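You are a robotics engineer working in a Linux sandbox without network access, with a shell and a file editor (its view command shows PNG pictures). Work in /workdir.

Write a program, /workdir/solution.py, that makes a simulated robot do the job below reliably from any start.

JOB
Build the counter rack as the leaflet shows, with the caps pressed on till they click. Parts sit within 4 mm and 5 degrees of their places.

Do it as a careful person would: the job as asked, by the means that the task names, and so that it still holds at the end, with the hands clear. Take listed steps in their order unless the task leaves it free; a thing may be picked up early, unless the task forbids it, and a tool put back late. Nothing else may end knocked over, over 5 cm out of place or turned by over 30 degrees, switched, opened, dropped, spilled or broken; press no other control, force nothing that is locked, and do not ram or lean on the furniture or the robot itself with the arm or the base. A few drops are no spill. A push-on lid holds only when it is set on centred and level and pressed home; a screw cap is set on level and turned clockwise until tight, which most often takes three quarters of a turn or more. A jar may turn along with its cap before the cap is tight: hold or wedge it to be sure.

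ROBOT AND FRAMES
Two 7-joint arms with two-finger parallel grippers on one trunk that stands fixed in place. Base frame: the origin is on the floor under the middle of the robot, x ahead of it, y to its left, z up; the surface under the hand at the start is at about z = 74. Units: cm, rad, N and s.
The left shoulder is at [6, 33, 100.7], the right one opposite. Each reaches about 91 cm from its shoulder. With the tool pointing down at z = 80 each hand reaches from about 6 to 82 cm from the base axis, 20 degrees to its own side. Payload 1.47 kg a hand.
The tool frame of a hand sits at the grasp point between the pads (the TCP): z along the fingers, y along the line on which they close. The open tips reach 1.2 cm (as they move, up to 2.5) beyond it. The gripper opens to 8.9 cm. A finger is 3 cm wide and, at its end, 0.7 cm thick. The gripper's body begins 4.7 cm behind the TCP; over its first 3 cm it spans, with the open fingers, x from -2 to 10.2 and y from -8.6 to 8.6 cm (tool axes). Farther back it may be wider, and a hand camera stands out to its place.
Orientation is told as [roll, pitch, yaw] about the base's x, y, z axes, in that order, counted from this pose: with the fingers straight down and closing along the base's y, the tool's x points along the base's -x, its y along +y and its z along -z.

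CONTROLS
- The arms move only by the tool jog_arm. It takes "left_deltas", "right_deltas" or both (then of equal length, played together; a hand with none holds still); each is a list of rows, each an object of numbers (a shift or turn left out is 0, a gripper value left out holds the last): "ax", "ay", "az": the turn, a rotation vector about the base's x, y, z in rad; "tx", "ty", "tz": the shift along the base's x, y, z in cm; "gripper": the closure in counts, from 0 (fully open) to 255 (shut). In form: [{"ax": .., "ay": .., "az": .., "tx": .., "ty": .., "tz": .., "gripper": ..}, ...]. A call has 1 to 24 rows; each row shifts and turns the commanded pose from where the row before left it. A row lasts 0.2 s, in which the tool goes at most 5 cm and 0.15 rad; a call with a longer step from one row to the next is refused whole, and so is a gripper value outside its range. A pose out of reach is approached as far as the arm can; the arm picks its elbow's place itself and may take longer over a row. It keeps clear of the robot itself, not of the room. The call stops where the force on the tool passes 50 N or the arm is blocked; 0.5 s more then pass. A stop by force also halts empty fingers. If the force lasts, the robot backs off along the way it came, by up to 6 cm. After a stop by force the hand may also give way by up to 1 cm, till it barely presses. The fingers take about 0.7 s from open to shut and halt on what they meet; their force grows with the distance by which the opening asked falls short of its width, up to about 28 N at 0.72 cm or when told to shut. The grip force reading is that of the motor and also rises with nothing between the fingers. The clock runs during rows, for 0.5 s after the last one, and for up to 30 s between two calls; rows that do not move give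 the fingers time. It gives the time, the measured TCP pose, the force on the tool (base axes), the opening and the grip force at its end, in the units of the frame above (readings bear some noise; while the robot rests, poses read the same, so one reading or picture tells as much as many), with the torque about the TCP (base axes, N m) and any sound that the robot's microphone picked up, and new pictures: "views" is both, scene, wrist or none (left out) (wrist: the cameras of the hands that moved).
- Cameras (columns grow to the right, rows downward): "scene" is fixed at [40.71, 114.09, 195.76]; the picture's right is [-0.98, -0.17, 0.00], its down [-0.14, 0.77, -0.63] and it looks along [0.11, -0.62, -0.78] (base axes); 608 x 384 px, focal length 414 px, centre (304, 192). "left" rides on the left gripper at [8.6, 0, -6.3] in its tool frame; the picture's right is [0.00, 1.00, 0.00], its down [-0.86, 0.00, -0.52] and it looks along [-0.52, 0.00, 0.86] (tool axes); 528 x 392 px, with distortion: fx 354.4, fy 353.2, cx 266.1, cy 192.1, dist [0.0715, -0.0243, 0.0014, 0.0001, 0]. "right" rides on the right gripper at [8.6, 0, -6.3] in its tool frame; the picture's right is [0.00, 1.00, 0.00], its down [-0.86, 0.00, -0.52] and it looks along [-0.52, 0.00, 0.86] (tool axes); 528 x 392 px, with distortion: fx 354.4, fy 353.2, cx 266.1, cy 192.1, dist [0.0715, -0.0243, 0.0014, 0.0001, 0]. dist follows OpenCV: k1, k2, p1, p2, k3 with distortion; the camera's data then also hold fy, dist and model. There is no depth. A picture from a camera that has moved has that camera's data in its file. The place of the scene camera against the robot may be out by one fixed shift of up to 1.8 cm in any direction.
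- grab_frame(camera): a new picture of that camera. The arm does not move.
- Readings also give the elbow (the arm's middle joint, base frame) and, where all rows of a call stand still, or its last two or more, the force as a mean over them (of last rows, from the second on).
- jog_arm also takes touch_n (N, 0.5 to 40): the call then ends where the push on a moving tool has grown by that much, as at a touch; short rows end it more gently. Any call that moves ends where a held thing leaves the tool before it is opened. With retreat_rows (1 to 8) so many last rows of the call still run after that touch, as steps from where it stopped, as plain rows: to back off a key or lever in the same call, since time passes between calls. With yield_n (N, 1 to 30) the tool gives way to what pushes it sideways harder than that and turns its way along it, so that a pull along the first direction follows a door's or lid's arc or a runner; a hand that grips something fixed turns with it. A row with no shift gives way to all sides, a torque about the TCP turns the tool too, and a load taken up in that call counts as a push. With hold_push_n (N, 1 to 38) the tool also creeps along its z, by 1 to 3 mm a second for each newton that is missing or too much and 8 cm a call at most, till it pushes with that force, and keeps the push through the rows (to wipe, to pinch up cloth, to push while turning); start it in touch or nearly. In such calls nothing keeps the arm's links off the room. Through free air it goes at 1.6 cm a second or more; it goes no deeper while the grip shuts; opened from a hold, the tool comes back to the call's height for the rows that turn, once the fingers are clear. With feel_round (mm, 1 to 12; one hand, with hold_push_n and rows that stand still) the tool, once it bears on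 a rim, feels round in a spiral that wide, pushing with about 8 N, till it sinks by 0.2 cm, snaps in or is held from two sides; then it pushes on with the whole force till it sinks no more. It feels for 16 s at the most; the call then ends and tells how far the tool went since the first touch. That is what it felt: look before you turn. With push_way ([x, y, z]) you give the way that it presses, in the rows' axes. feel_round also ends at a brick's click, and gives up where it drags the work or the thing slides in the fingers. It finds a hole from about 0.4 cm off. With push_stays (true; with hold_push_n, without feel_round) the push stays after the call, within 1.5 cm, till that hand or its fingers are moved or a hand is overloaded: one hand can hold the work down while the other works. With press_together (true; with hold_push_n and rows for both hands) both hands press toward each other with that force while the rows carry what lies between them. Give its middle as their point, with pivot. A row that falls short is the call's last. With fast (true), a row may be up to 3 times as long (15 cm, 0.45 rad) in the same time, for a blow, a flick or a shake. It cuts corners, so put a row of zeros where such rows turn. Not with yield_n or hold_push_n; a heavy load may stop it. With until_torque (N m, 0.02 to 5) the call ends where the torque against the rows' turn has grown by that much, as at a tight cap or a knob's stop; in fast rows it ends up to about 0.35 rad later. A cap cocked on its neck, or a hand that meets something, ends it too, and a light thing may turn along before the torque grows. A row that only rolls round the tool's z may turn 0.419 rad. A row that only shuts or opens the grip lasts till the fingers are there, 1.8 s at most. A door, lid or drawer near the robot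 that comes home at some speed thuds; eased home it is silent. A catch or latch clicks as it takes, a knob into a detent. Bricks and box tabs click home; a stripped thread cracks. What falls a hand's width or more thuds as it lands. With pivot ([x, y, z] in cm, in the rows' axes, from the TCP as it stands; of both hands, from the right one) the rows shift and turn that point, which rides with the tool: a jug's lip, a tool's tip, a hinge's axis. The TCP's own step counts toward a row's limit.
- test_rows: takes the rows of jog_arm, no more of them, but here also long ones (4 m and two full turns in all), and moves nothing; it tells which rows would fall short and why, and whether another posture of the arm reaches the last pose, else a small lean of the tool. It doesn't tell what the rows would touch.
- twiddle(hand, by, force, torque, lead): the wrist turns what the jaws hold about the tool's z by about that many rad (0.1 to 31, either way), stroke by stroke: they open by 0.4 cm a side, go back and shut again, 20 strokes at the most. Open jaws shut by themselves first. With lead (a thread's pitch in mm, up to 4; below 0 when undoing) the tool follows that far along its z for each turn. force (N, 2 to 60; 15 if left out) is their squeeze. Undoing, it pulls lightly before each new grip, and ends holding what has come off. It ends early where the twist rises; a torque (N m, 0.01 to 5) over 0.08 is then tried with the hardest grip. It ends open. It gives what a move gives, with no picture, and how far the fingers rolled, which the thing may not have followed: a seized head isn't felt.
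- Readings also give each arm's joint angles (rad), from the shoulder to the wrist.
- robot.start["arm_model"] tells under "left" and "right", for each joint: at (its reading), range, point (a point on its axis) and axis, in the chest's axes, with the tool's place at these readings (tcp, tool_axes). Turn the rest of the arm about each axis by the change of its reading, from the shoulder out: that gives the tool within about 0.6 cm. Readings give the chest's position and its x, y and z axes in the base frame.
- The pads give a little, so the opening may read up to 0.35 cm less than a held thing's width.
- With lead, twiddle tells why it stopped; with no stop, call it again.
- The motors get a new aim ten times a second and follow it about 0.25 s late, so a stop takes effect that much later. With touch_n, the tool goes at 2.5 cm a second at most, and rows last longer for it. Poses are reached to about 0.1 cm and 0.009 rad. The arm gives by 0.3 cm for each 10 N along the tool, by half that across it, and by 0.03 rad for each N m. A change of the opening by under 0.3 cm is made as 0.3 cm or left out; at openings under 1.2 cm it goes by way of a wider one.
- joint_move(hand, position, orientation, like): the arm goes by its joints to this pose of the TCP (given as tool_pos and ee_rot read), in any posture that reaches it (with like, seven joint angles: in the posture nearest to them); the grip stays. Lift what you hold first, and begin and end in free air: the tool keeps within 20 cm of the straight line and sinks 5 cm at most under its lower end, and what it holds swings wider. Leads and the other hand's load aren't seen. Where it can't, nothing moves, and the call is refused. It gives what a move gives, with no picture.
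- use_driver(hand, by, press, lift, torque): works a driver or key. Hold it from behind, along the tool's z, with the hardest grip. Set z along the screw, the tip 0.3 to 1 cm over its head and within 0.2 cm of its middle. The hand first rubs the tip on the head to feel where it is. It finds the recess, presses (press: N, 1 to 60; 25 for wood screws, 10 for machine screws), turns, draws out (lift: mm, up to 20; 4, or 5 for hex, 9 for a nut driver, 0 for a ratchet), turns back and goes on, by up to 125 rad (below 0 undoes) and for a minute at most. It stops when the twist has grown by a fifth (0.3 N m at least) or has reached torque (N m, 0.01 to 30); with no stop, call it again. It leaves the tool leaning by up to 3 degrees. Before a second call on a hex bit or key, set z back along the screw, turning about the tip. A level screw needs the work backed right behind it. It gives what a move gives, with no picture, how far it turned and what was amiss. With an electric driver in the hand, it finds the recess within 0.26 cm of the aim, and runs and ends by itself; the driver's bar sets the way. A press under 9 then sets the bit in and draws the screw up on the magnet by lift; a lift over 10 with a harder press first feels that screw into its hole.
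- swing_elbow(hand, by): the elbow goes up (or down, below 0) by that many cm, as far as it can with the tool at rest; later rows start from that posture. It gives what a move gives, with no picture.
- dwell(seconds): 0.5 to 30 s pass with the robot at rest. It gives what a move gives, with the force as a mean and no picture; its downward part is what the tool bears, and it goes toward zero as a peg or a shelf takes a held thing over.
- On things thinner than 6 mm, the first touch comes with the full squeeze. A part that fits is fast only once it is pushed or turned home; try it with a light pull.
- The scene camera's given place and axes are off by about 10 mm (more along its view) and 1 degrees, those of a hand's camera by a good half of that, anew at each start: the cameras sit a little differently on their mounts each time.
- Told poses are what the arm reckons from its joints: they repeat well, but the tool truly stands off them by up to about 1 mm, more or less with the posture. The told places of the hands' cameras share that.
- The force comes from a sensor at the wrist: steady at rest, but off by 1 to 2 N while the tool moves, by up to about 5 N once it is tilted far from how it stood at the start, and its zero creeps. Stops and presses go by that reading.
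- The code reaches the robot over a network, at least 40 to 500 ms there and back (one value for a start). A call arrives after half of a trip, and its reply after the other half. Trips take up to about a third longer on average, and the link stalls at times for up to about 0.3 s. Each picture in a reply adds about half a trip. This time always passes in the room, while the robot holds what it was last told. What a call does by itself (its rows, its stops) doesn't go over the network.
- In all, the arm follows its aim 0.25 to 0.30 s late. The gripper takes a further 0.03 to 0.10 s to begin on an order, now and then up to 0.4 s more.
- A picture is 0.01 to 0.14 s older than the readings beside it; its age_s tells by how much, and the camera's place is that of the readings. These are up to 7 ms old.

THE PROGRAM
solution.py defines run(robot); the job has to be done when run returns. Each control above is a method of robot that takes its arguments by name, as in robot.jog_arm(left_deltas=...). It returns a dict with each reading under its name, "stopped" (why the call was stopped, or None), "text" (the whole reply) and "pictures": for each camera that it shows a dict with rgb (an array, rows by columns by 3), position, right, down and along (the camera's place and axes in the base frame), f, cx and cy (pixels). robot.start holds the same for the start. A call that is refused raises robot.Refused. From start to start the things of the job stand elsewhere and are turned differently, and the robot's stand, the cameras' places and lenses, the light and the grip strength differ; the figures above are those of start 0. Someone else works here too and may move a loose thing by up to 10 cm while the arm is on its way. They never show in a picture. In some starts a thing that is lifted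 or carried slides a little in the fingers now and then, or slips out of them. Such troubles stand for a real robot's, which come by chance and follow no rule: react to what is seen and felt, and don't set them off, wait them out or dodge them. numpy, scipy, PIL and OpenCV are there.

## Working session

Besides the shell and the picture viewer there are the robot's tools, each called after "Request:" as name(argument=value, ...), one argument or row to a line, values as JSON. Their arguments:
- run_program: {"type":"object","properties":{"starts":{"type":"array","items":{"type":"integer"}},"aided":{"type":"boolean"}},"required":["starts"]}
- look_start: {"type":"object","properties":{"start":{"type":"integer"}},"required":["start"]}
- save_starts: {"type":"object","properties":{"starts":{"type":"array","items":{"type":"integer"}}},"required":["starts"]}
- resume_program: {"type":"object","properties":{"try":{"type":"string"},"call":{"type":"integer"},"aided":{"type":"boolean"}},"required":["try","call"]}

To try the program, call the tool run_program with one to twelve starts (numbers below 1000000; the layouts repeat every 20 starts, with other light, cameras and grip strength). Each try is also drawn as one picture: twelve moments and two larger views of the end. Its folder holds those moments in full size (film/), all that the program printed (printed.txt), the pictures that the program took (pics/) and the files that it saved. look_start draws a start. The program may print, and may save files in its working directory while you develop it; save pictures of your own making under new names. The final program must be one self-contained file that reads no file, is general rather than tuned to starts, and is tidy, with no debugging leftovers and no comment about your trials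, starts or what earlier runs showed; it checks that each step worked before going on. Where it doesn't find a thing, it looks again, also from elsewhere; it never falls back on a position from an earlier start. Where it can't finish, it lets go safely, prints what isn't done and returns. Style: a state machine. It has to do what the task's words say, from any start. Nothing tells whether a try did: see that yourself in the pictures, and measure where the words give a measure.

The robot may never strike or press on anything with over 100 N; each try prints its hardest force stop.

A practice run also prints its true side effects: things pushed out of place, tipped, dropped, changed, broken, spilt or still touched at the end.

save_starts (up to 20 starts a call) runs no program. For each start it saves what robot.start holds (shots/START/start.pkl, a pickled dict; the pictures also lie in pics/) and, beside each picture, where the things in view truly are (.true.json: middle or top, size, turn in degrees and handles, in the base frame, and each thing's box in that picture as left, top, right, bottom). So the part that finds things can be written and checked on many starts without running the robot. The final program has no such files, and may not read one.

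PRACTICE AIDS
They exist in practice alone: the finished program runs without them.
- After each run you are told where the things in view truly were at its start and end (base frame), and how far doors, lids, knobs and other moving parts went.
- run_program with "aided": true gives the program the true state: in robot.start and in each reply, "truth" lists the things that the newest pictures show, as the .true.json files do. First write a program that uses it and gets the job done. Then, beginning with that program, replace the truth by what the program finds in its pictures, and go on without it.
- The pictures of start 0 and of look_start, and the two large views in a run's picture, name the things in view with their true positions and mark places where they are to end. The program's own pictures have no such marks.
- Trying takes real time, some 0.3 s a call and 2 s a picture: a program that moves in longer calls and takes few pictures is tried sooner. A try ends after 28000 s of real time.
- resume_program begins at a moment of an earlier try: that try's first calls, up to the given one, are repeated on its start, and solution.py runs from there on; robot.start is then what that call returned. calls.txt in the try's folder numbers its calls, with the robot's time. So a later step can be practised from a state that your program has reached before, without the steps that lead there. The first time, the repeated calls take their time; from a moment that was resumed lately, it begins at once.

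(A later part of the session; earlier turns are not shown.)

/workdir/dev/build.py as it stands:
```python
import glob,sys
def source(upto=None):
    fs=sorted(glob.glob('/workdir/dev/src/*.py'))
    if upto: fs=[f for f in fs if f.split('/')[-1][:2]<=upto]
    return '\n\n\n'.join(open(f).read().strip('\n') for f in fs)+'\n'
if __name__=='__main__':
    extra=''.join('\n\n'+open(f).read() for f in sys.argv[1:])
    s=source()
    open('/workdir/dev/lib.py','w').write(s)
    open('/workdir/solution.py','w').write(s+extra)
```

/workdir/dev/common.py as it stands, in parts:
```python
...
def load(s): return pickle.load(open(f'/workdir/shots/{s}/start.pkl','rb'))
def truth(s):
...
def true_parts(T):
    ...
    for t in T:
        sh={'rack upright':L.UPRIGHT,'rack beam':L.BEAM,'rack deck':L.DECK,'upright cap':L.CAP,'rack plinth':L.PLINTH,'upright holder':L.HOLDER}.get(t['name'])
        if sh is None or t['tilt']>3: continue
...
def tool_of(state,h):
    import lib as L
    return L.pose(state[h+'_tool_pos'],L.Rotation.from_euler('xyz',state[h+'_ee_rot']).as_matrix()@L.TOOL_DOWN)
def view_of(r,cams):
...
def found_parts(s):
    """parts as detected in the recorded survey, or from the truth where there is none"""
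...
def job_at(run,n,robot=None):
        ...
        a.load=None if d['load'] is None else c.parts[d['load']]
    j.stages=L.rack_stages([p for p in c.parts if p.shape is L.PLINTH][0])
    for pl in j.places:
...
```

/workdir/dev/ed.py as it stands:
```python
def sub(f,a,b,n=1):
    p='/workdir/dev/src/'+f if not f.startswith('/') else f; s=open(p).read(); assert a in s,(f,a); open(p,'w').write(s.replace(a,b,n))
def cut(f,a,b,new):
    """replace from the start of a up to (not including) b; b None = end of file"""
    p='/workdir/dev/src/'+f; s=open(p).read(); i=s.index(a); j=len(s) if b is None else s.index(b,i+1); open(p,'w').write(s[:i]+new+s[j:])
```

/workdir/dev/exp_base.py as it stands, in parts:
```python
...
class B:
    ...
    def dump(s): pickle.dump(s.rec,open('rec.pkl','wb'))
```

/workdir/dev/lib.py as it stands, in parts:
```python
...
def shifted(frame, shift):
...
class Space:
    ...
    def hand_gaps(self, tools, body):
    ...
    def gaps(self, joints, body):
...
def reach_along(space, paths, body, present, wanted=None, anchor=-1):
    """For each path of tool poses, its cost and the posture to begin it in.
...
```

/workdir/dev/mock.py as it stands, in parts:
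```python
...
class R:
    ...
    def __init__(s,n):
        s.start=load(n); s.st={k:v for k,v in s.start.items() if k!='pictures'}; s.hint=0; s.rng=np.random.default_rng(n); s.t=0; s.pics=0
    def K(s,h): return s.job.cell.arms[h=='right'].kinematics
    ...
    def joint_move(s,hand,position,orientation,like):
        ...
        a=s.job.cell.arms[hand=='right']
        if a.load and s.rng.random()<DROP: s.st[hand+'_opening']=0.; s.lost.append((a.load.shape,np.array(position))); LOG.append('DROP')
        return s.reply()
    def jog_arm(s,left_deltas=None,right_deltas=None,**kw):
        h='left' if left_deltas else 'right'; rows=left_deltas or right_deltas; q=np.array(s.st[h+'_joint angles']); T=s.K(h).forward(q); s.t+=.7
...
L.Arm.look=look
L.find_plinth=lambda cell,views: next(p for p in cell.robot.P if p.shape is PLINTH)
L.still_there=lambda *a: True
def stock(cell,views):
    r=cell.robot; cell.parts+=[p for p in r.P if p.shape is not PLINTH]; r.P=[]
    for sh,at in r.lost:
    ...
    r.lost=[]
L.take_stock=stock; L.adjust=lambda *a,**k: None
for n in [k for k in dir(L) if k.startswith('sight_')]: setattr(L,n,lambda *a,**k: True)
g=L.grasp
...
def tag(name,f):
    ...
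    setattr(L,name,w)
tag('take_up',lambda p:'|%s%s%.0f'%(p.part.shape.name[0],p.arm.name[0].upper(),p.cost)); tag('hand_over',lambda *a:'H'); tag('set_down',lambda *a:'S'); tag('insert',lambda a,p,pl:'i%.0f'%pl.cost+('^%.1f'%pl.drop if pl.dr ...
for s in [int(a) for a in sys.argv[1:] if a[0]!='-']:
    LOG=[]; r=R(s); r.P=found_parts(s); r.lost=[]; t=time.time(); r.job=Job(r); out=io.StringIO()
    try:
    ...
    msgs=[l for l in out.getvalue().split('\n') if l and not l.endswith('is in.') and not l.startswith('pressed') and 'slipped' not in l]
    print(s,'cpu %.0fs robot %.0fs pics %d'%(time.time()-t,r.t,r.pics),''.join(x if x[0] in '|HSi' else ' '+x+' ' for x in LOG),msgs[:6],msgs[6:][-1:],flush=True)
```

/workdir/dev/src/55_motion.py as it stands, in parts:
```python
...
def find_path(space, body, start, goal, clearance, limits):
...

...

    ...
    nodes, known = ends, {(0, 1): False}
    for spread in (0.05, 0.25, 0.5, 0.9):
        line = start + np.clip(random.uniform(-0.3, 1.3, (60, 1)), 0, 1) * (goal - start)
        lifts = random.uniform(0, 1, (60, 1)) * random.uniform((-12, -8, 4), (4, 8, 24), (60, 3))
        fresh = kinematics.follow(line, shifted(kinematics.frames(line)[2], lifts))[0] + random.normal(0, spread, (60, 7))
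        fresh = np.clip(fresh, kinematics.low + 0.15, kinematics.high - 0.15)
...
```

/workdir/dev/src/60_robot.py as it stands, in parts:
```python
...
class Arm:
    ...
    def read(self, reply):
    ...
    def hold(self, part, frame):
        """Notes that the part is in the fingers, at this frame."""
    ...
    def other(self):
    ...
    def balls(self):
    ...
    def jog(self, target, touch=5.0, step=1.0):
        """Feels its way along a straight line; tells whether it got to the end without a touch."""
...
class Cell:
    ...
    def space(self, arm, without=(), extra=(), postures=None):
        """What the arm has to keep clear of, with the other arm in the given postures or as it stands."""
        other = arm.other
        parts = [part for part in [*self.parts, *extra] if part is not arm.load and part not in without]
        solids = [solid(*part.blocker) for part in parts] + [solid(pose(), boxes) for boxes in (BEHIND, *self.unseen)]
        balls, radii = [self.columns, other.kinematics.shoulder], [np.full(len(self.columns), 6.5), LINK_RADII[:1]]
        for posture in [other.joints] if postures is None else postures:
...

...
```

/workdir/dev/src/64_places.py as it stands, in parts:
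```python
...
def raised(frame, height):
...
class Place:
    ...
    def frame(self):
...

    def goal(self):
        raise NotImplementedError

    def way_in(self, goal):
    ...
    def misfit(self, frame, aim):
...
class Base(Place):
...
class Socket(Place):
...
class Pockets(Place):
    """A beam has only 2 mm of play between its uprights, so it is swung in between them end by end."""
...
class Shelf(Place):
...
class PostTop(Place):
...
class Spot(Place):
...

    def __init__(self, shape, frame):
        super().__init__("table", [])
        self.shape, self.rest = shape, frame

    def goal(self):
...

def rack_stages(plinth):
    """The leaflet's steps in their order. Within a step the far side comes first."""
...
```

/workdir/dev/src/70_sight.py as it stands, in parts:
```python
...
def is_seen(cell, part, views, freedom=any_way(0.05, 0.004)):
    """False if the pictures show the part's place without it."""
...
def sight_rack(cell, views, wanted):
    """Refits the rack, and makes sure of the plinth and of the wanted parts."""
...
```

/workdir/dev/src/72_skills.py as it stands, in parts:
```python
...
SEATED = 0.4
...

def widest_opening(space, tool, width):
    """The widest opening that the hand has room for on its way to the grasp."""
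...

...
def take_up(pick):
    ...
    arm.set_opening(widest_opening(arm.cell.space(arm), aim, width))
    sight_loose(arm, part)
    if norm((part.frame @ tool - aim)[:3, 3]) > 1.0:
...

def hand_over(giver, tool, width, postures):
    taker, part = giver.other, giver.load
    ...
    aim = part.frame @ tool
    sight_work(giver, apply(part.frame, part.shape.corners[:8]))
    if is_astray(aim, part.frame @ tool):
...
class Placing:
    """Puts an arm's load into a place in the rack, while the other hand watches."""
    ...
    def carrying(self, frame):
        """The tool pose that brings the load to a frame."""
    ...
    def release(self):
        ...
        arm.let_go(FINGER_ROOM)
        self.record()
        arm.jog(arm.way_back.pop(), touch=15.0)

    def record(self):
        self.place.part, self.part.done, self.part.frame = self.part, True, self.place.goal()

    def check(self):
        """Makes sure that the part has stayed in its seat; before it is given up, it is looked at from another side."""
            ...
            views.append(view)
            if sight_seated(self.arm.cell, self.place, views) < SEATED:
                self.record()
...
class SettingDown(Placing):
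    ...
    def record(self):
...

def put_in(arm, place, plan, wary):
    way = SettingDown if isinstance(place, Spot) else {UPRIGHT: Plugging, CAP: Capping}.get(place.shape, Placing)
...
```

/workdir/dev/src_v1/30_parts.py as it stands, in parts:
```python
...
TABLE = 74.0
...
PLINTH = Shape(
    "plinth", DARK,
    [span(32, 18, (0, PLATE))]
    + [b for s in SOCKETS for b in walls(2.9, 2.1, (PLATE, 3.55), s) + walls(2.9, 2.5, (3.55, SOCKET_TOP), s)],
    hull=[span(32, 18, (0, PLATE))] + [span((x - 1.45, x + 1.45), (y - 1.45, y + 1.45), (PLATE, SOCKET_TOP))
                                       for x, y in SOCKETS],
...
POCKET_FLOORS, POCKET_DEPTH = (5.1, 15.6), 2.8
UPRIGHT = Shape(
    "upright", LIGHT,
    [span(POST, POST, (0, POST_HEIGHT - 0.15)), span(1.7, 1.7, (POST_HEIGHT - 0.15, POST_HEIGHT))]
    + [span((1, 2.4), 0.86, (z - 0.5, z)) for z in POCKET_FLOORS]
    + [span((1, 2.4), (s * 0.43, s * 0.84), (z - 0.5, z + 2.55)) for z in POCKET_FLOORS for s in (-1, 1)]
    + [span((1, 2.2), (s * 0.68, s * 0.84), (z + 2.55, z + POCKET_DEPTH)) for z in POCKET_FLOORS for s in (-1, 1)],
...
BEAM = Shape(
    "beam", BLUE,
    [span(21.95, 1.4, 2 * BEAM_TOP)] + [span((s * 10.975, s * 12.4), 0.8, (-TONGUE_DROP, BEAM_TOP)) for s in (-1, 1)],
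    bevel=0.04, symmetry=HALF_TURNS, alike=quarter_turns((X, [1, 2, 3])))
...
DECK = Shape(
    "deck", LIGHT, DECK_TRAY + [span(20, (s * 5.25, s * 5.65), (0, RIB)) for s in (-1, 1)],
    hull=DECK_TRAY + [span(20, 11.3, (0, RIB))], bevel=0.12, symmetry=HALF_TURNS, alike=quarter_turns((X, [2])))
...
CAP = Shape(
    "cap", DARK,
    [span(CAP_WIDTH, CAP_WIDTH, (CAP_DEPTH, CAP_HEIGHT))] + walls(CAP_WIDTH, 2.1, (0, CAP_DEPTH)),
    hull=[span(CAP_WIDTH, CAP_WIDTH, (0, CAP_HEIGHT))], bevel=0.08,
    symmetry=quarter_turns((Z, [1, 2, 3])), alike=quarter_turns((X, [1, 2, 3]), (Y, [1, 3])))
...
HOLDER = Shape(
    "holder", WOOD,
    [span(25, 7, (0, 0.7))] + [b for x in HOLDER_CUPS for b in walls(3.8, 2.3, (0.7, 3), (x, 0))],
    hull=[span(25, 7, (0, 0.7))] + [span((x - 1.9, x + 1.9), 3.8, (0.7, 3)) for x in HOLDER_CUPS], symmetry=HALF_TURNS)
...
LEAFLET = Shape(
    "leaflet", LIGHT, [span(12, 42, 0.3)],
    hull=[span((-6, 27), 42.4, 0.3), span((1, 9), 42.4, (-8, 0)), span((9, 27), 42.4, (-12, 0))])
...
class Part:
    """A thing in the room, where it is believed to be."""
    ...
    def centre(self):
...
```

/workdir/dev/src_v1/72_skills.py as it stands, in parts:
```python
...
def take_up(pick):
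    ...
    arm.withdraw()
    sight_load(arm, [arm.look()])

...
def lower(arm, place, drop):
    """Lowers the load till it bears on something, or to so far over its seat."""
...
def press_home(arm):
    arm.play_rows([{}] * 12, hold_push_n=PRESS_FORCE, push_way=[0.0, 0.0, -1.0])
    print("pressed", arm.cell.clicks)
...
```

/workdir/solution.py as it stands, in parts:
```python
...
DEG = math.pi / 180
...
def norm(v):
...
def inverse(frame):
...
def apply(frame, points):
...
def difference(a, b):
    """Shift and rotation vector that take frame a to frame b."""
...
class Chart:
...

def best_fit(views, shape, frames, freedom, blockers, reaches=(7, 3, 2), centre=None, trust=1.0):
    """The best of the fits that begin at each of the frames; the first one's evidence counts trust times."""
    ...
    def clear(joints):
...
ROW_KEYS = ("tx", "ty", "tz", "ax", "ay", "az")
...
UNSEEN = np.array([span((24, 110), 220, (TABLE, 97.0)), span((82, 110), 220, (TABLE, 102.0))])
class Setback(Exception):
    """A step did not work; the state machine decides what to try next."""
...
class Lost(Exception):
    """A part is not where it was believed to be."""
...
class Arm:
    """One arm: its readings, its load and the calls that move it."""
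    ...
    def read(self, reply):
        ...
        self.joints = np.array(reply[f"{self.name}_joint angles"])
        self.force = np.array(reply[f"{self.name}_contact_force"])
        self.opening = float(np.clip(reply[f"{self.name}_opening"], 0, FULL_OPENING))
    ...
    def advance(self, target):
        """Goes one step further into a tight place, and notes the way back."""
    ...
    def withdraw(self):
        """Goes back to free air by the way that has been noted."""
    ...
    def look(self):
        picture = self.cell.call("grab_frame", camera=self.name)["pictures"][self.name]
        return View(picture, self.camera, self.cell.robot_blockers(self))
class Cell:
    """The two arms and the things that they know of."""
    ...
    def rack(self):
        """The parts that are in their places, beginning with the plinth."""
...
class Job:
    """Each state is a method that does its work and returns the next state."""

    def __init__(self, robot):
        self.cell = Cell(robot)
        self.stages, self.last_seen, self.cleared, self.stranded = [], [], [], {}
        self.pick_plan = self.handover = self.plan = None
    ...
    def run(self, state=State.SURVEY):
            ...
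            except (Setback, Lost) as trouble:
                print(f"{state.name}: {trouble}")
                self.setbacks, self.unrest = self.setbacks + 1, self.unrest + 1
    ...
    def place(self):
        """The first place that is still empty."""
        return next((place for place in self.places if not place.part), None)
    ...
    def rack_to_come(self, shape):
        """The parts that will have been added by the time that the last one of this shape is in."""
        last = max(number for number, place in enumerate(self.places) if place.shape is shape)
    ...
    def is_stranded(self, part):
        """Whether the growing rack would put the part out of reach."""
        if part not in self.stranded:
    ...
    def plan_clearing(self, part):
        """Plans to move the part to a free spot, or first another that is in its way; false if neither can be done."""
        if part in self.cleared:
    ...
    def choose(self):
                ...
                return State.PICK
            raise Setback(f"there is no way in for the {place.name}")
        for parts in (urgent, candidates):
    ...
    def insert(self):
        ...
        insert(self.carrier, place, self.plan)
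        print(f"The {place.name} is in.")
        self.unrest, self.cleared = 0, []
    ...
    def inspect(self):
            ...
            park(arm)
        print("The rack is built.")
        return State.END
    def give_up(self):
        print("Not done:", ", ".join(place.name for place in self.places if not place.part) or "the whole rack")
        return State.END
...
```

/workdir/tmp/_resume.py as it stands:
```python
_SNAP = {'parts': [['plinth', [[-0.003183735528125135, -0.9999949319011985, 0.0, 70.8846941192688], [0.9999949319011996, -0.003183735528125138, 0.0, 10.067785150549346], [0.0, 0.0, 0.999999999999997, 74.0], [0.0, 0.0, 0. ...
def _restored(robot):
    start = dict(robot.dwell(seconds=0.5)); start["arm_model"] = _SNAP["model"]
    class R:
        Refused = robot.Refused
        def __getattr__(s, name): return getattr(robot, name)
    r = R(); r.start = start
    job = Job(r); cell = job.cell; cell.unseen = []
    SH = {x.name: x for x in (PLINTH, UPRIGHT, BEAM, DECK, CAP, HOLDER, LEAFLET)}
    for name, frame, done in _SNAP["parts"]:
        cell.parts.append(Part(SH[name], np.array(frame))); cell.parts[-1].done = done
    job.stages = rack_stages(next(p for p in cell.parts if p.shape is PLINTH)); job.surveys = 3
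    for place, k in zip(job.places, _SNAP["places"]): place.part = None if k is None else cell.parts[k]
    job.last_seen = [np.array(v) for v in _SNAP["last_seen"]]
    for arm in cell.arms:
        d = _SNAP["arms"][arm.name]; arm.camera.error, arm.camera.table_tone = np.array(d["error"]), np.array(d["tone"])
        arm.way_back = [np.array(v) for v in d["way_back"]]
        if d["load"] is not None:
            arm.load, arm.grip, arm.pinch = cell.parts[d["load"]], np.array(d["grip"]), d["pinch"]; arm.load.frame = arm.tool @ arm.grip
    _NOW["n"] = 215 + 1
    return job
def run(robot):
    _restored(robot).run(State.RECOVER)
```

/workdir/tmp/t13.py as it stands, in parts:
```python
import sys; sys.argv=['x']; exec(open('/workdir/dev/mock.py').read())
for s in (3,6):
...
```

```bash
cd /workdir && cat > dev/src/80_machine.py <<'EOF'
# --------------------------------------------------------------------------------------
# The state machine
# --------------------------------------------------------------------------------------

PATIENCE = 70


class State(Enum):
    SURVEY = auto()
    CHOOSE = auto()
    PICK = auto()
    ROUTE = auto()
    HAND_OVER = auto()
    INSERT = auto()
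    SET_DOWN = auto()
    RECOVER = auto()
    INSPECT = auto()
    GIVE_UP = auto()
    LET_GO = auto()
    LEAVE = auto()
    END = auto()


AFTER_TROUBLE = {State.INSPECT: State.LEAVE, State.GIVE_UP: State.LET_GO, State.LET_GO: State.LEAVE, State.LEAVE: State.END}


class Job:
    """Each state is a method that does its work and returns the next state.

    Trouble leads to RECOVER. Unrest counts the troubles since the last part went in, and makes the
    plans vary; after PATIENCE states in which no part has gone in, the job is given up.
    """

    def __init__(self, robot):
        self.cell = Cell(robot)
        self.places, self.lost, self.cleared, self.stranded = [], [], [], {}
        self.pick_plan = self.handover = self.plan = None
        self.clearing, self.unsure = False, True
        self.idle = self.unrest = self.searches = 0

    def run(self, state=State.SURVEY):
        while state is not State.END:
            self.idle += 1
            if self.idle == PATIENCE:
                state = State.GIVE_UP
            try:
                state = getattr(self, state.name.lower())()
            except (Setback, Lost) as trouble:
                print(f"{state.name}: {trouble}")
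                self.unrest += 1
                if isinstance(trouble, Lost):
                    self.doubt(trouble.part)
                state = AFTER_TROUBLE.get(state, State.RECOVER)

    # What the states ask about the job

    @property
    def place(self):
        """The first place that is still empty."""
        return next((place for place in self.places if not place.part), None)

    @property
    def carrier(self):
        return next((arm for arm in self.cell.arms if arm.load), None)

    def loose(self, *shapes):
        held = [arm.load for arm in self.cell.arms]
        return [part for part in self.cell.parts if part.shape in shapes and not part.done and part not in held]

    def rack_to_come(self, shape):
        """The parts that will have been added by the time that the last one of this shape is in."""
        last = max(number for number, place in enumerate(self.places) if place.shape is shape)
        return [Part(place.shape, place.goal()) for place in self.places[:last + 1] if not place.part]

    def is_stranded(self, part):
        """Whether the growing rack would put the part out of reach."""
        if part not in self.stranded:
            gone = self.loose(UPRIGHT, part.shape) if part.shape is not CAP else self.loose(*RESTS)
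            self.stranded[part] = not np.isfinite(best_pick(self.cell, part, None, gone, self.rack_to_come(part.shape)).cost)
        return self.stranded[part]

    def plan_clearing(self, part):
        """Plans to move the part to a free spot, or first another that is in its way; false if neither can be done."""
        if part in self.cleared:
            return False
        self.pick_plan, self.clearing = best_pick(self.cell, part, unrest=self.unrest), True
        if not np.isfinite(self.pick_plan.cost):
            others = [other for other in self.loose(*RESTS) if other is not part and other not in self.cleared]
            picks = (best_pick(self.cell, other, unrest=self.unrest) for other in obstructions(self.cell, part, others))
            self.pick_plan = next((pick for pick in picks if np.isfinite(pick.cost)), None)
        return self.pick_plan is not None

    # Keeping track of the parts

    def doubt(self, part):
        """Notes that a part has to be looked for. Unless it has been dropped, it is kept clear of till then."""
        self.unsure = True
        if part.shape is PLINTH:
            return
        self.lost.append(part)
        part.done = False
        for place in self.places:
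            if place.part is part:
                place.part = None
        for arm in self.cell.arms:
            if arm.load is part:
                arm.load = None
                self.strike_off([part])

    def strike_off(self, parts):
        self.cell.parts = [part for part in self.cell.parts if part not in parts]

    def look_about(self):
        """Pictures of the whole table and of the spots where parts were lost, taken from safely high up."""
        cell = self.cell
        for arm in cell.arms if self.places else ():
            park(arm)
        self.strike_off(self.lost)
        cell.unseen = [UNSEEN]
        try:
            views = tour(cell, 8.0 if self.unrest else 0.0)
            for part in self.lost[-2:]:
                views += look_round(cell, part.centre * (1, 1, 0) + TABLE * Z, 3)
        finally:
            cell.unseen = []
        return views

    def locate_rack(self, views):
        """Finds the plinth, unless it is seen where it was. Whatever stands on it goes with it."""
        cell = self.cell
        if not self.places:
            cell.parts.append(Part(PLINTH, find_plinth(cell, views), done=True))
            self.places = rack_places(cell.rack[0])
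        elif not still_there(cell, plinth := cell.rack[0], views):
            frames = find_plinth(cell, views) @ PLINTH.symmetry
            plinth.frame = max(frames, key=lambda frame: frame[:3, 0] @ plinth.frame[:3, 0])
            self.stranded.clear()
        for place in self.places:
            if place.part:
                place.fill(place.part)

    def adopt(self):
        """Counts as placed the parts that have been found sitting in an empty place."""
        for place in self.places:
            for part, symmetry in itertools.product(self.loose(place.shape), place.shape.symmetry):
                if not place.part and place.misfit(part.frame @ symmetry, place.goal()) < SEATED:
                    place.fill(part)

    # The states

    def survey(self):
        cell, views = self.cell, self.look_about()
        self.locate_rack(views)
        self.strike_off([part for part in self.loose(*INVENTORY) if not still_there(cell, part, views)])
        take_stock(cell, views, self.lost)
        self.adopt()
        self.lost = [part for part in self.lost if missing(cell, part.shape)]
        unfound = [shape.name for shape in INVENTORY if missing(cell, shape)]
        self.searches = self.searches + 1 if unfound else 0
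        if self.searches % 3:
            raise Setback(f"not yet found: {', '.join(unfound)}")
        self.unsure = False
        return State.ROUTE if self.carrier else State.CHOOSE

    def choose(self):
        cell, place = self.cell, self.place
        if not place:
            return State.INSPECT
        candidates = self.loose(place.shape)
        if not candidates:
            return State.SURVEY if self.searches < 6 else State.GIVE_UP
        stranded = sorted(filter(self.is_stranded, self.loose(*RESTS)), key=lambda part: part in candidates)
        urgent = [stranded.pop()] if stranded and stranded[-1] in candidates else []
        if any(self.plan_clearing(part) for part in stranded):
            return State.PICK
        onward = onward_costs(cell, place)
        if not any(np.isfinite(costs).any() for costs in onward.values()):
            near_by = sorted(self.loose(*RESTS), key=lambda part: norm(part.centre - place.goal()[:3, 3]))
            if any(self.plan_clearing(part) for part in near_by):
                return State.PICK
            raise Setback(f"there is no way in for the {place.name}")
        for parts in (urgent, candidates):
            picks = [best_pick(cell, part, onward, unrest=self.unrest) for part in parts]
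            if any(np.isfinite(pick.cost) for pick in picks):
                self.pick_plan, self.clearing = min(picks, key=lambda pick: pick.cost), False
                return State.PICK
            if any(self.plan_clearing(part) for part in parts):
                return State.PICK
        raise Lost(candidates[0], "is out of reach")

    def pick(self):
        take_up(self.pick_plan)
        self.stranded.pop(self.pick_plan.part, None)
        self.cleared += [self.pick_plan.part] * self.clearing
        return State.ROUTE

    def route(self):
        arm = self.carrier
        if self.clearing or arm.load.shape is not self.place.shape:
            return State.SET_DOWN
        self.plan = plan_placing(arm, [self.place])[0]
        direct = np.inf if is_askew(arm) else self.plan.cost
        if direct > HANDOVER_COST + 3.0 and arm.load.shape in (UPRIGHT, BEAM):
            self.handover = plan_handover(arm, onward_costs(self.cell, self.place), direct - 2.0, self.unrest)
            if self.handover:
                return State.HAND_OVER
        return State.INSERT if np.isfinite(direct) else State.SET_DOWN

    def hand_over(self):
        hand_over(self.carrier, *self.handover[1:])
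        return State.ROUTE

    def insert(self):
        place = self.place
        put_in(self.carrier, place, self.plan, wary=self.unrest > 0)
        print(f"The {place.name} is in.")
        self.idle, self.unrest, self.cleared = 0, 0, []
        return State.CHOOSE

    def set_down(self):
        arm = self.carrier
        shape = arm.load.shape
        onward = onward_costs(self.cell, self.place) if shape is self.place.shape and not self.clearing else None
        put_in(arm, *plan_set_down(arm, self.rack_to_come(shape), onward))
        return State.CHOOSE

    def recover(self):
        for arm in self.cell.arms:
            arm.withdraw()
        self.clearing |= self.unrest % 4 == 0
        return State.SURVEY if self.unsure else State.ROUTE if self.carrier else State.CHOOSE

    def inspect(self):
        """Looks the finished rack over from all round."""
        cell = self.cell
        views = look_round(cell, cell.rack[0].centre + 14 * Z, 4, elevations=(30, 65))
        sight_rack(cell, views, ())
        for place in self.places:
            if place.misfit(place.part.frame, place.goal()) > SEATED or not is_seen(cell, place.part, views):
                print(f"The {place.name} does not seem to sit right.")
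        print("The rack is built.")
        return State.LEAVE

    def give_up(self):
        print("Not done:", ", ".join(place.name for place in self.places if not place.part) if self.places else "the whole rack")
        for arm in self.cell.arms:
            arm.withdraw()
        if self.carrier:
            put_in(self.carrier, *plan_set_down(self.carrier, [], None))
        return State.LEAVE

    def let_go(self):
        """Where the load cannot be taken to a free spot, it is lowered onto what is below."""
        for arm in self.cell.arms:
            arm.withdraw()
            if arm.load:
                arm.advance(raised(arm.aim, TABLE - arm.tool[2, 3]))
                arm.let_go(FINGER_ROOM)
                arm.withdraw()
        return State.LEAVE

    def leave(self):
        for arm in self.cell.arms:
            arm.withdraw()
            park(arm)
        return State.END


def run(robot):
    Job(robot).run()
EOF
python3 - <<'EOF'
import sys; sys.path.insert(0,'/workdir/dev')
from ed import *
sub('30_parts.py','''    def __init__(self, shape, frame):
        self.shape, self.frame = shape, frame
        self.done = False
''','''    def __init__(self, shape, frame, done=False):
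        self.shape, self.frame, self.done = shape, frame, done
''')
sub('64_places.py','''    def goal(self):
        raise NotImplementedError
''','''    def fill(self, part):
        self.part, part.done, part.frame = part, True, self.goal()

    def goal(self):
        raise NotImplementedError
''')
sub('64_places.py','''    def goal(self):
        return self.rest
''','''    def fill(self, part):
        part.frame = self.rest

    def goal(self):
        return self.rest
''')
cut('64_places.py','def rack_stages(plinth):',None,'''def rack_places(plinth):
    """The places in the order of the leaflet's steps. Within a step the far side comes first."""
    base = Base("plinth", [])
    base.part = plinth
    far, left = np.sign(plinth.frame[0, 1]), np.sign(plinth.frame[1, 0])
    rows = {name: [Socket(f"{name} {end} upright", base, 13.5 * left * x, 6.5 * far * y) for end, x in (("left", 1), ("right", -1))]
            for name, y in (("far", 1), ("near", -1))}
    sockets = [*rows["far"], *rows["near"]]
    places = list(sockets)
    for level, floor in zip(("lower", "upper"), POCKET_FLOORS):
        beams = [Pockets(f"{level} {name} beam", row, floor) for name, row in rows.items()]
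        places += [*beams, Shelf(f"{level} deck", beams, sockets)]
    return places + [PostTop(f"cap of the {socket.name}", [socket]) for socket in sockets]
''')
sub('72_skills.py','''    def record(self):
        self.place.part, self.part.done, self.part.frame = self.part, True, self.place.goal()

''','')
sub('72_skills.py','''    def record(self):
        self.part.frame = self.place.goal()

''','')
sub('72_skills.py','self.record()','self.place.fill(self.part)',2)
sub('72_skills.py','def put_in(arm, place, plan, wary):','def put_in(arm, place, plan, wary=False):')
EOF
cat > dev/log.py <<'EOF'
# ---- development logging (not part of the final program)
import pickle as _pk, time as _tm, functools as _ft, os as _os
np.set_printoptions(precision=2, suppress=True, linewidth=200)
_LOG = None
_NOW = {"t": 0.0, "n": 0}
def _log(*a):
    global _LOG
    _LOG = _LOG or open("log.txt", "w")
    print(f"[{_NOW['n']} {_NOW['t']:.0f}s]", *a, file=_LOG, flush=True)
_call = Cell.call
def _logged_call(self, control, **kw):
    real = self.robot
    class Spy:
        Refused = real.Refused
        def __getattr__(s, name):
            def f(**k):
                try: r = getattr(real, name)(**k)
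                except real.Refused as e:
                    _log("    REFUSED", name, str(e)[:90]); raise
                _NOW["n"] += 1
                _NOW["t"] = r.get("t", _NOW["t"]); _NOW["last"] = r
                if name == "grab_frame": _NOW["pic"] = r
                else:
                    h = k.get("hand") or ("left" if "left_deltas" in k else "right")
                    rows = k.get(h + "_deltas", [])
                    tot = np.array([sum(x.get(q, 0) for x in rows) for q in ROW_KEYS])
                    extra = [l for l in r["text"].split("\n") if not l.startswith(("left_", "right_", "chest", "t:", "stopped")) and "joints allow" not in l]
                    what = "G%d" % rows[0]["gripper"] if rows and "gripper" in rows[0] else "push%g" % k["hold_push_n"] if "hold_push_n" in k else tot if rows else ""
                    _log("   ", "jog" if rows else "move", h[0].upper(), what, "->", np.array(r[h + "_tool_pos"]), "F", np.array(r[h + "_contact_force"]), "op", r[h + "_opening"], "STOP " + str(r["stopped"])[:(28 if "changed by" in str(r["stopped"]) else 300)] if r["stopped"] else "", "|".join(extra)[:400])
                return r
            return f
    self.robot = Spy()
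    try: return _call(self, control, **kw)
    finally: self.robot = real
Cell.call = _logged_call
def _beliefs(cell):
    return dict(parts=[(q.shape.name, q.frame, q.done) for q in cell.parts],
                arms={a.name: dict(tool=a.tool, opening=a.opening, joints=a.joints, grip=a.grip, load=cell.parts.index(a.load) if a.load else None,
                                   pinch=a.pinch, way_back=a.way_back, error=a.camera.error, tone=a.camera.table_tone) for a in cell.arms})
_look = Arm.look
def _logged_look(self):
    v = _look(self)
    r = _NOW["pic"]; p = dict(r["pictures"][self.name])
    _os.makedirs("rec", exist_ok=True)
    v.number = _NOW["n"]
    _pk.dump(dict(h=self.name, pic=p, blockers=v.blockers, truth=r.get("truth"), error=self.camera.error, tone=self.camera.table_tone, **_beliefs(self.cell)), open(f"rec/{_NOW['n']}.pkl", "wb"))
    _NOW.setdefault("truths", []).append(r.get("truth") or []); del _NOW["truths"][:-3]
    return v
Arm.look = _logged_look
_NAMES = {"rack upright": UPRIGHT, "rack beam": BEAM, "rack deck": DECK, "upright cap": CAP, "rack plinth": PLINTH}
def _err(part):
    T = [t for ts in _NOW.get("truths", [])[::-1] for t in ts if _NAMES.get(t["name"]) is part.shape]
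    if not T: return ""
    c = apply(part.frame, part.shape.bounds.mean(1))
    t = min(T, key=lambda t: round(norm(c - t["centre"]) / 1.5))
    return f"err {c - t['centre']} tilt {math.acos(min(1, abs(part.frame[2, 2]))) / DEG:.1f}/{t['tilt']}"
def _delta(a, b):
    s, w = difference(a, b); return f"{s} {(w / DEG).round(1)}"
def _wrap(name, before=None, after=None):
    f = globals()[name]
    @_ft.wraps(f)
    def g(*a, **k):
        memo = before(*a, **k) if before else None
        r = f(*a, **k)
        if after: after(memo, r, *a, **k)
        return r
    globals()[name] = g
def _nums(views): return [v.number for v in views]
_wrap("best_fit", after=lambda m, r, *a, **k: _NOW.update(fit=r))
_wrap("is_seen", after=lambda m, r, cell, part, views: r or _log("  unseen", part.shape.name, part.centre, _nums(views)))
_wrap("sight_loose", lambda arm, part: part.frame, lambda m, r, arm, part: _log("  loose", part.shape.name, _delta(m, part.frame), "sup %.2f n %d" % _NOW["fit"][1:3], _err(part)))
_wrap("sight_load", lambda arm, v: arm.load.frame, lambda m, r, arm, v: _log("  load", _nums(v), _delta(m, arm.load.frame), "sup %.2f n %d" % _NOW["fit"][1:3]))
_wrap("sight_work", lambda arm, *a: arm.load.frame, lambda m, r, arm, pts, bearers=(), *a: _log("  work", _delta(m, arm.load.frame), _err(arm.load), *[_err(b) for b in bearers[:1]]))
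_wrap("sight_seated", after=lambda m, r, cell, place, views: _log("  seated", _nums(views), _delta(place.goal(), place.part.frame), "misfit %.2f" % r, _err(place.part)))
_wrap("take_up", lambda p: _log("  pick", p.arm.name, p.part.shape.name, p.part.centre, "cost %.1f" % p.cost, "at", p.tool[:3, 3], "z", p.tool[:3, 2], "y", p.tool[:3, 1], p.width))
_wrap("hand_over", lambda g, tool, w, q: _log("  handover from", g.name, "at", tool[:3, 3], "z", tool[:3, 2], "y", tool[:3, 1]))
_wrap("put_in", lambda arm, place, plan, **k: _log("  put", arm.name, place.name, place.goal()[:3, 3], "cost %.1f drop %.1f" % (plan.cost, plan.drop), "z", (place.goal() @ plan.symmetry @ inverse(arm.grip))[:3, 2]))
_wrap("take_stock", lambda cell, *a: list(cell.parts), lambda m, r, cell, views, *a: _log("  stock", _nums(views)[::len(views) - 1], *[f"{p.shape.name[0]}{p.centre.round(1)}{'' if p.frame[2, 2] > .99 else p.frame[2, :3].round(1)}" for p in cell.parts if p not in m]))
for _c in (Placing, Plugging, Capping, SettingDown):
    def _mk(f):
        def g(self):
            h = self.height; r = f(self); _log("  settle", bool(r), "height %.2f -> %.2f" % (h, self.height), "to end", _delta(self.part.frame, self.end)); return r
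        return g
    _c.settle = _mk(_c.settle)
for _s in State:
    if _s is not State.END:
        def _mk(f, nm):
            def g(self):
                _log(nm, "cpu %.0f" % _tm.process_time()); _NOW["job"] = self
                _os.makedirs("snap", exist_ok=True)
                if not _os.path.exists(f"snap/{_NOW['n']}.pkl"):
                    _pk.dump(dict(places=[self.cell.parts.index(p.part) if p.part else None for p in self.places], lost=[(q.shape.name, q.frame, self.cell.parts.index(q) if q in self.cell.parts else None) for q in self.lost],
                                  unsure=self.unsure, clearing=self.clearing, **_beliefs(self.cell)), open(f"snap/{_NOW['n']}.pkl", "wb"))
                try: return f(self)
                except (Setback, Lost) as e:
                    _log("!!", nm, e, "sup %.2f n %d" % tuple(_NOW.get("fit", [0, 0, 0])[1:3])); raise
            return g
        setattr(Job, _s.name.lower(), _mk(getattr(Job, _s.name.lower()), _s.name))
EOF
cat > dev/resume.py <<'EOF'
"""resume.py RUN N [addon.py]: solution.py that takes up the beliefs of snapshot N (state entry after call N) of a run"""
import sys,pickle,os,subprocess
sys.path.insert(0,'/workdir/dev')
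from common import *
run,n=sys.argv[1],int(sys.argv[2])
d=pickle.load(open(f'/workdir/runs/{run}/snap/{n}.pkl','rb'))
def plain(x):
    if isinstance(x,np.ndarray): return x.tolist()
    if isinstance(x,dict): return {k:plain(v) for k,v in x.items()}
    if isinstance(x,(list,tuple)): return [plain(v) for v in x]
    return x.item() if isinstance(x,np.generic) else x
d['model']=load(int(run.split('start')[1])%20)['arm_model']
open('/workdir/tmp/_resume.py','w').write('_SNAP = '+repr(plain(d))+'''
def _restored(robot):
    start = dict(robot.dwell(seconds=0.5)); start["arm_model"] = _SNAP["model"]
    class R:
        Refused = robot.Refused
        def __getattr__(s, name): return getattr(robot, name)
    r = R(); r.start = start
    job = Job(r); cell = job.cell; cell.unseen = []
    SH = {x.name: x for x in (PLINTH, UPRIGHT, BEAM, DECK, CAP, HOLDER, LEAFLET)}
    cell.parts = [Part(SH[name], np.array(frame), done) for name, frame, done in _SNAP["parts"]]
    job.places = rack_places(cell.parts[0])
    for place, k in zip(job.places, _SNAP["places"]): place.part = None if k is None else cell.parts[k]
    job.lost = [Part(SH[name], np.array(f)) if k is None else cell.parts[k] for name, f, k in _SNAP["lost"]]
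    job.unsure, job.clearing = _SNAP["unsure"], _SNAP["clearing"]
    for arm in cell.arms:
        d = _SNAP["arms"][arm.name]; arm.camera.error, arm.camera.table_tone = np.array(d["error"]), np.array(d["tone"])
        arm.way_back = [np.array(v) for v in d["way_back"]]
        if d["load"] is not None:
            arm.load, arm.grip, arm.pinch = cell.parts[d["load"]], np.array(d["grip"]), d["pinch"]; arm.load.frame = arm.tool @ arm.grip
        arm.withdraw()
    _NOW["n"] += %d + 1
    return job
def run(robot):
    job = _restored(robot)
    job.run(State.SURVEY if job.unsure else State.ROUTE if job.carrier else State.CHOOSE)
'''%n)
subprocess.run(['python3','/workdir/dev/build.py','/workdir/dev/log.py','/workdir/tmp/_resume.py',*sys.argv[3:]])
EOF
cat > dev/sl <<'EOF'
#!/bin/bash
# short log: sl RUN FROM TO [width] [regex to leave out]
awk -v a=$2 -v b=$3 '{n=substr($1,2)+0; if(n>=a&&n<=b)print}' /workdir/runs/$1/log.txt | grep -v "\] ROUTE\|\] CHOOSE\|\] PICK\|\] INSERT\|\] RECOVER\|\] HAND_OVER\|\] SET_DOWN" | grep -v -E "${5:-zzzz}" | sed -e 's/  */ /g' -e 's/\[ /[/g' -e 's/-0\.\([] ]\)/0\1/g' -e 's/0\.\([] ]\)/0\1/g' -e 's/ \]/]/g' -e 's/\([[ -]\)0\./\1./g' -e 's/ 0 0 0\]/]/' -e 's/^\[\([0-9]*\) [0-9]*s\]/\1/' | cut -c1-${4:-190}
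EOF
python3 - <<'EOF'
import sys; sys.path.insert(0,'/workdir/dev')
from ed import *
m='/workdir/dev/mock.py'
sub(m,"L.find_plinth=lambda cell,views: next(p for p in cell.robot.P if p.shape is PLINTH)","L.find_plinth=lambda cell,views: next(p for p in cell.robot.P if p.shape is PLINTH).frame\nL.is_seen=lambda *a: True")
sub(m,"def stock(cell,views):\n    r=cell.robot;","def stock(cell,views,hints=()):\n    r=cell.robot; cell.parts+=[h for h in hints if h not in r.dropped];")
sub(m,"s.lost.append((a.load.shape,np.array(position)));","s.lost.append((a.load.shape,np.array(position))); s.dropped.append(a.load);")
sub(m,"r.lost=[]; t=time.time()","r.lost=[]; r.dropped=[]; t=time.time()")
sub(m,"for n in [k for k in dir(L) if k.startswith('sight_')]: setattr(L,n,lambda *a,**k: True)","""for n in ('sight_loose','sight_rack','sight_load','sight_seated'): setattr(L,n,lambda *a,**k: 0)
ow=L.watch
def watch(*a,**k):
    n=0
    for v in ow(*a,**k): n+=1; yield v
    LOG.append('V%d'%n)
L.watch=watch""")
sub(m,"tag('set_down',lambda *a:'S'); tag('insert',lambda a,p,pl:'i%.0f'%pl.cost+('^%.1f'%pl.drop if pl.drop else ''))","tag('put_in',lambda a,p,pl,**k:'S' if isinstance(p,Spot) else 'i%.0f'%pl.cost+('^%.1f'%pl.drop if pl.drop else ''))")
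c='/workdir/dev/common.py'
sub(c,"j.stages=L.rack_stages(","j.places=L.rack_places(")
EOF
python3 dev/build.py dev/log.py && python3 -c "
import sys; sys.path.insert(0,'dev'); import solution
from common import *
print([sum(t['name']=='upright holder' for t in truth(s)) for s in range(20)], {t['name'] for s in range(20) for t in truth(s)})"
export OMP_NUM_THREADS=1 OPENBLAS_NUM_THREADS=1; (python3 dev/mock.py 0 > tmp/m0.txt 2>&1 &  python3 dev/mock.py 9 > tmp/m1.txt 2>&1; wait); cat tmp/m0.txt tmp/m1.txt
```

```text
[0, 0, 0, 0, 0, 0, 0, 1, 1, 0, 1, 0, 1, 1, 0, 0, 1, 0, 0, 0] {'rack plinth', 'rack upright', 'rack beam', 'rack deck', 'upright holder', 'upright cap'}
0 cpu 57s robot 1197s pics 116 |uL3i1|uL2i2|uL5i2|uL9Hi1|bR13Hi6^1.2|bR3i1|dR4i2|bR11Hi3|bR3i1|dL5i1|cL4i2|cR4i3|cL3i2|cL4i3 ['The rack is built.'] []
9 cpu 120s robot 1133s pics 113 |uL3i1|uL2i2|uL2i1|uL4i1 V0 i1 V0 i1 V0 i1 V0 S|uL2i1|bL8i3|bR5i2|dR4i2|bL5i2|bR3i2|dL6i2|cL3i2|cR3i3|cL4i2|cR4i2 ['INSERT: the right hand has no view of the near right upright', 'INSERT: the right hand has no view of the near right upright', 'INSERT: the right hand has no view of the near right upright', 'INSERT: the right hand has no view of the near right upright', 'The rack is built.'] []
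```

```bash
cd /workdir && cat > tmp/t30.py <<'EOF'
import sys; sys.argv=['mock.py']; exec(open('/workdir/dev/mock.py').read())
og=L.go_to_best
def gb(arm,tools,costs=0.0,coming=()):
    space, body = arm.cell.space(arm, postures=[arm.other.joints, *coming]), arm.body
    r=og(arm,tools,costs,coming)
    if not r:
        ok=space.hand_gaps(tools, body) > 2.5
        reach=reach_along(space, tools[:, None], body, arm.joints, ok)
        print('fail',len(tools),ok.sum(),np.isfinite(reach.costs).sum(),arm.tool[:3,3],arm.joints,arm.other.tool[:3,3],'gap now',arm.cell.space(arm).gaps(arm.joints[None],body),file=sys.stderr)
        if np.isfinite(reach.costs).any():
            b=np.argmin(reach.costs+costs); print('  best',tools[b][:3,3],reach.joints[b],'elbow other',arm.other.balls[4],file=sys.stderr)
        N.append(1)
        if len(N)>3: sys.exit()
    return r
N=[]; L.go_to_best=gb
LOG=[]; r=R(9); r.P=found_parts(9); r.lost=[]; r.dropped=[]; r.job=Job(r); r.job.run()
EOF
export OMP_NUM_THREADS=1 OPENBLAS_NUM_THREADS=1; python3 tmp/t30.py
```

```text
The far left upright is in.
The far right upright is in.
The near left upright is in.
INSERT: the right hand has no view of the near right uprightfail 906 485 240 [41.39 18.72 89.2 ] [ 1.48  0.82 -0.14  1.78  1.4  -0.94 -2.56] [58.65 -3.59 90.8 ] gap now [2.44]
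  best [ 60.55 -16.19  88.9 ] [-0.23  0.63  0.19  1.71  1.06  1.35 -0.31] elbow other [ 26.7   19.36 117.62]
fail 906 479 195 [41.39 18.72 89.2 ] [ 1.48  0.82 -0.14  1.78  1.4  -0.94 -2.56] [58.65 -3.59 90.8 ] gap now [2.44]
  best [ 58.87 -19.36  88.84] [-0.04  0.55 -0.15  1.89  1.32  1.47 -2.43] elbow other [ 26.7   19.36 117.62]
fail 900 198 61 [41.39 18.72 89.2 ] [ 1.48  0.82 -0.14  1.78  1.4  -0.94 -2.56] [58.65 -3.59 90.8 ] gap now [2.44]
  best [ 60.04 -20.06 102.25] [ 0.98  0.51 -1.31  1.79  1.28  1.6  -1.31] elbow other [ 26.7   19.36 117.62]
fail 876 459 178 [41.39 18.72 89.2 ] [ 1.48  0.82 -0.14  1.78  1.4  -0.94 -2.56] [58.65 -3.59 96.2 ] gap now [3.73]
  best [ 59.68 -19.11  94.81] [ 0.25  0.46 -0.46  1.85  1.32  1.55 -0.31] elbow other [ 25.54  20.47 119.72]
```

```bash
cd /workdir && python3 - <<'EOF'
import sys; sys.path.insert(0,'/workdir/dev')
from ed import *
sub('55_motion.py','''    for spread in (0.05, 0.25, 0.5, 0.9):
''','''    for spread, stray in ((0.05, 0.0), (0.25, 0.0), (0.1, 8.0), (0.5, 4.0), (0.9, 0.0)):
''')
sub('55_motion.py','''(4, 8, 24), (60, 3))
''','''(4, 8, 24), (60, 3)) + random.normal(0, stray, (60, 3))
''')
sub('60_robot.py','''    other = arm.other
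    if arm.cell.space(other, postures=postures).gaps(other.joints[None], other.body)[0] < 1.0:
''','''    other = arm.other
    crossed = other.tool[1, 3] * other.side < -5.0
    if crossed or arm.cell.space(other, postures=postures).gaps(other.joints[None], other.body)[0] < 1.0:
''')
EOF
python3 dev/build.py dev/log.py
export OMP_NUM_THREADS=1 OPENBLAS_NUM_THREADS=1; (python3 dev/mock.py 9 1 2 3 4 5 6 7 8 0 > tmp/m0.txt 2>&1 &  python3 dev/mock.py 10 11 12 13 14 15 16 17 18 19 > tmp/m1.txt 2>&1 &) ; sleep 575; cat tmp/m0.txt tmp/m1.txt
```

```text
9 cpu 69s robot 1044s pics 107 |uL3i1|uL2i2|uL2i1|uL4i1|bL7i3|bR5i2|dR4i2|bL4i2|bR3i1|dL6i2|cL3i3|cL4i3|cL4i2|cL4i2 ['The rack is built.'] []
1 cpu 62s robot 1300s pics 125 |cL32S|uL3i1|uL6i1|uL3i1|uL9Hi1|bR12HHHHi6^1.2|bR4i1|dR3i1|bR4i2|bR2i1|dL5i1|cL3i2|cR3i3|cL3i2|cL3i2 ['The rack is built.'] []
2 cpu 60s robot 1056s pics 110 |cL29S|uL3i1|uL3i2|uL4i1|uL3i1|bL6i3|bR4i2|dR4i2|bR5i3|bR2i1|dL5i1|cL3i2|cR3i2|cL3i2|cR3i2 ['The rack is built.'] []
3 cpu 60s robot 1284s pics 122 |uL27S|cL29S|uL3i2|uR3i1|uL2i1|uL8Hi1|bR13Hi6^1.2|bR3i2|dR4i2|bR11Hi3|bR3i1|dL9i1|cL4i2|cR3i2|cR3i3|cR3i2 ['The rack is built.'] []
4 cpu 60s robot 1109s pics 110 |cR28S|uL3i1|uR3i1|uR2i1|uL3i1|bR6i3|bR4i1|dR3i1|bR4i2|bR3i1|dL8i1|cL3i2|cR4i3|cR3i2|cR3i2 ['The rack is built.'] []
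5 cpu 57s robot 1109s pics 113 |uL3i2|uL5i2|uL2i1|uL8Hi1|bR12Hi5^1.2|bR3i2|dR4i2|bR6i3|bR3i1|dL7i1|cL3i2|cR4i3|cL3i2|cL4i2 ['The rack is built.'] []
6 cpu 62s robot 1186s pics 116 |uL3i1|uL9Hi1|uL3i2|uL8Hi1|bR13Hi6^1.2|bR4i1|dR5i2|bR6i2|bR2i1|dL5i1|cL3i2|cR3i2|cL3i2|cR3i2 ['The rack is built.'] []
7 cpu 70s robot 1135s pics 110 |cR29S|uL3i2|uR4i2|uL3i1|uL6i1|bR7i3|bR4i1|dR3i1|bR4i2|bR4i1|dR5i2|cR3i3|cR3i2|cR3i2|cR4i2 ['The rack is built.'] []
8 cpu 64s robot 1121s pics 110 |cL30S|uL4i2|uL4i2|uL3i1|uL3i1|bR6i4|bR3i1|dR4i1|bR4i2|bR3i1|dL5i2|cL3i3|cR3i2|cR3i2|cR3i2 ['The rack is built.'] []
10 cpu 70s robot 1103s pics 113 |uL3i1|uL3i1|uL2i1|uL8Hi1|bR13Hi5^1.2|bR2i1|dR3i2|bR5i2|bR3i1|dL8i2|cL3i2|cR3i2|cL3i2|cL4i3 ['The rack is built.'] []
11 cpu 58s robot 1112s pics 110 |uL3i1|uR2i2|uL2i1|uL9Hi1|bL5i3|bR3i2|dR5i2|bR5i4|bR2i1|dL5i2|cL3i2|cR4i3|cL4i2|cL4i2 ['The rack is built.'] []
12 cpu 50s robot 1130s pics 113 |uL4i1|uL3i2|uL4i1|uL4i1|bR14Hi7^1.2|bR7i4|dR4i2|bR11Hi3|bR5i2|dL5i1|cL3i2|cR4i3|cL3i2|cL3i2 ['The rack is built.'] []
13 cpu 61s robot 1043s pics 107 |uL3i1|uL6i4|uL3i2|uL4i1|bR6i4|bR3i1|dR3i1|bR4i2|bR3i1|dL7i3|cL4i2|cR3i2|cL3i2|cR4i2 ['The rack is built.'] []
14 cpu 54s robot 1122s pics 113 |uL3i1|uR5i2|uL3i1|uL8Hi2|bR14Hi5^1.2|bR3i1|dR4i2|bR5i2|bR4i1|dL6i2|cL3i2|cR3i3|cL3i2|cR4i2 ['The rack is built.'] []
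15 cpu 58s robot 1119s pics 116 |uL3i1|uL6i3|uL8Hi1|uL11Hi1|bR12Hi5^1.2|bR2i1|dR4i2|bR5i3|bR2i1|dL4i2|cL3i2|cR3i2|cL3i2|cR4i2 ['The rack is built.'] []
16 cpu 71s robot 1172s pics 116 |cR29S|uL2i1|uL2i1|uL3i1|uL8Hi1|bL12Hi5^1.2|bR4i1|dR3i1|bR4i2|bR4i1|dL5i1|cL3i2|cR4i3|cL3i2|cR4i2 ['The rack is built.'] []
17 cpu 57s robot 1160s pics 119 |cR29S|uL3i2|uL6i5|uL4i1|uL8Hi1|bR13Hi6^1.2|bR2i1|dR4i1|bR9Hi3|bR4i1|dL8i1|cL4i2|cR4i3|cL3i3|cR3i2 ['The rack is built.'] []
18 cpu 72s robot 1206s pics 116 |bR30S|uL4i2|uL3i2|uL3i2|uL9Hi2|bL12Hi6^1.2|bL3i1|dL4i2|bR5i3|bR2i1|dR3i1|cL4i2|cR3i2|cR4i2|cL6i2 ['The rack is built.'] []
```

```bash
cd /workdir && cat tmp/m1.txt | tail -1; cat > tmp/x_cap.py <<'EOF'
_rp = rack_places
def rack_places(plinth):
    P = _rp(plinth)
    return [P[0], P[10], P[2], P[12]]
_seat = Placing.seat
def _off_seat(self):
    if "near" in self.place.name:
        self.arm.hold(self.part, shifted(self.part.frame, np.array([0.1, 0.28, 0])))
        self.arm.jog(self.carrying(self.way[-1].frame))
    _seat(self)
Placing.seat = _off_seat
Job.is_stranded = lambda self, part: False
EOF
python3 dev/build.py dev/log.py tmp/x_cap.py
```

```text
18 cpu 72s robot 1206s pics 116 |bR30S|uL4i2|uL3i2|uL3i2|uL9Hi2|bL12Hi6^1.2|bL3i1|dL4i2|bR5i3|bR2i1|dR3i1|cL4i2|cR3i2|cR4i2|cL6i2 ['The rack is built.'] []
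```

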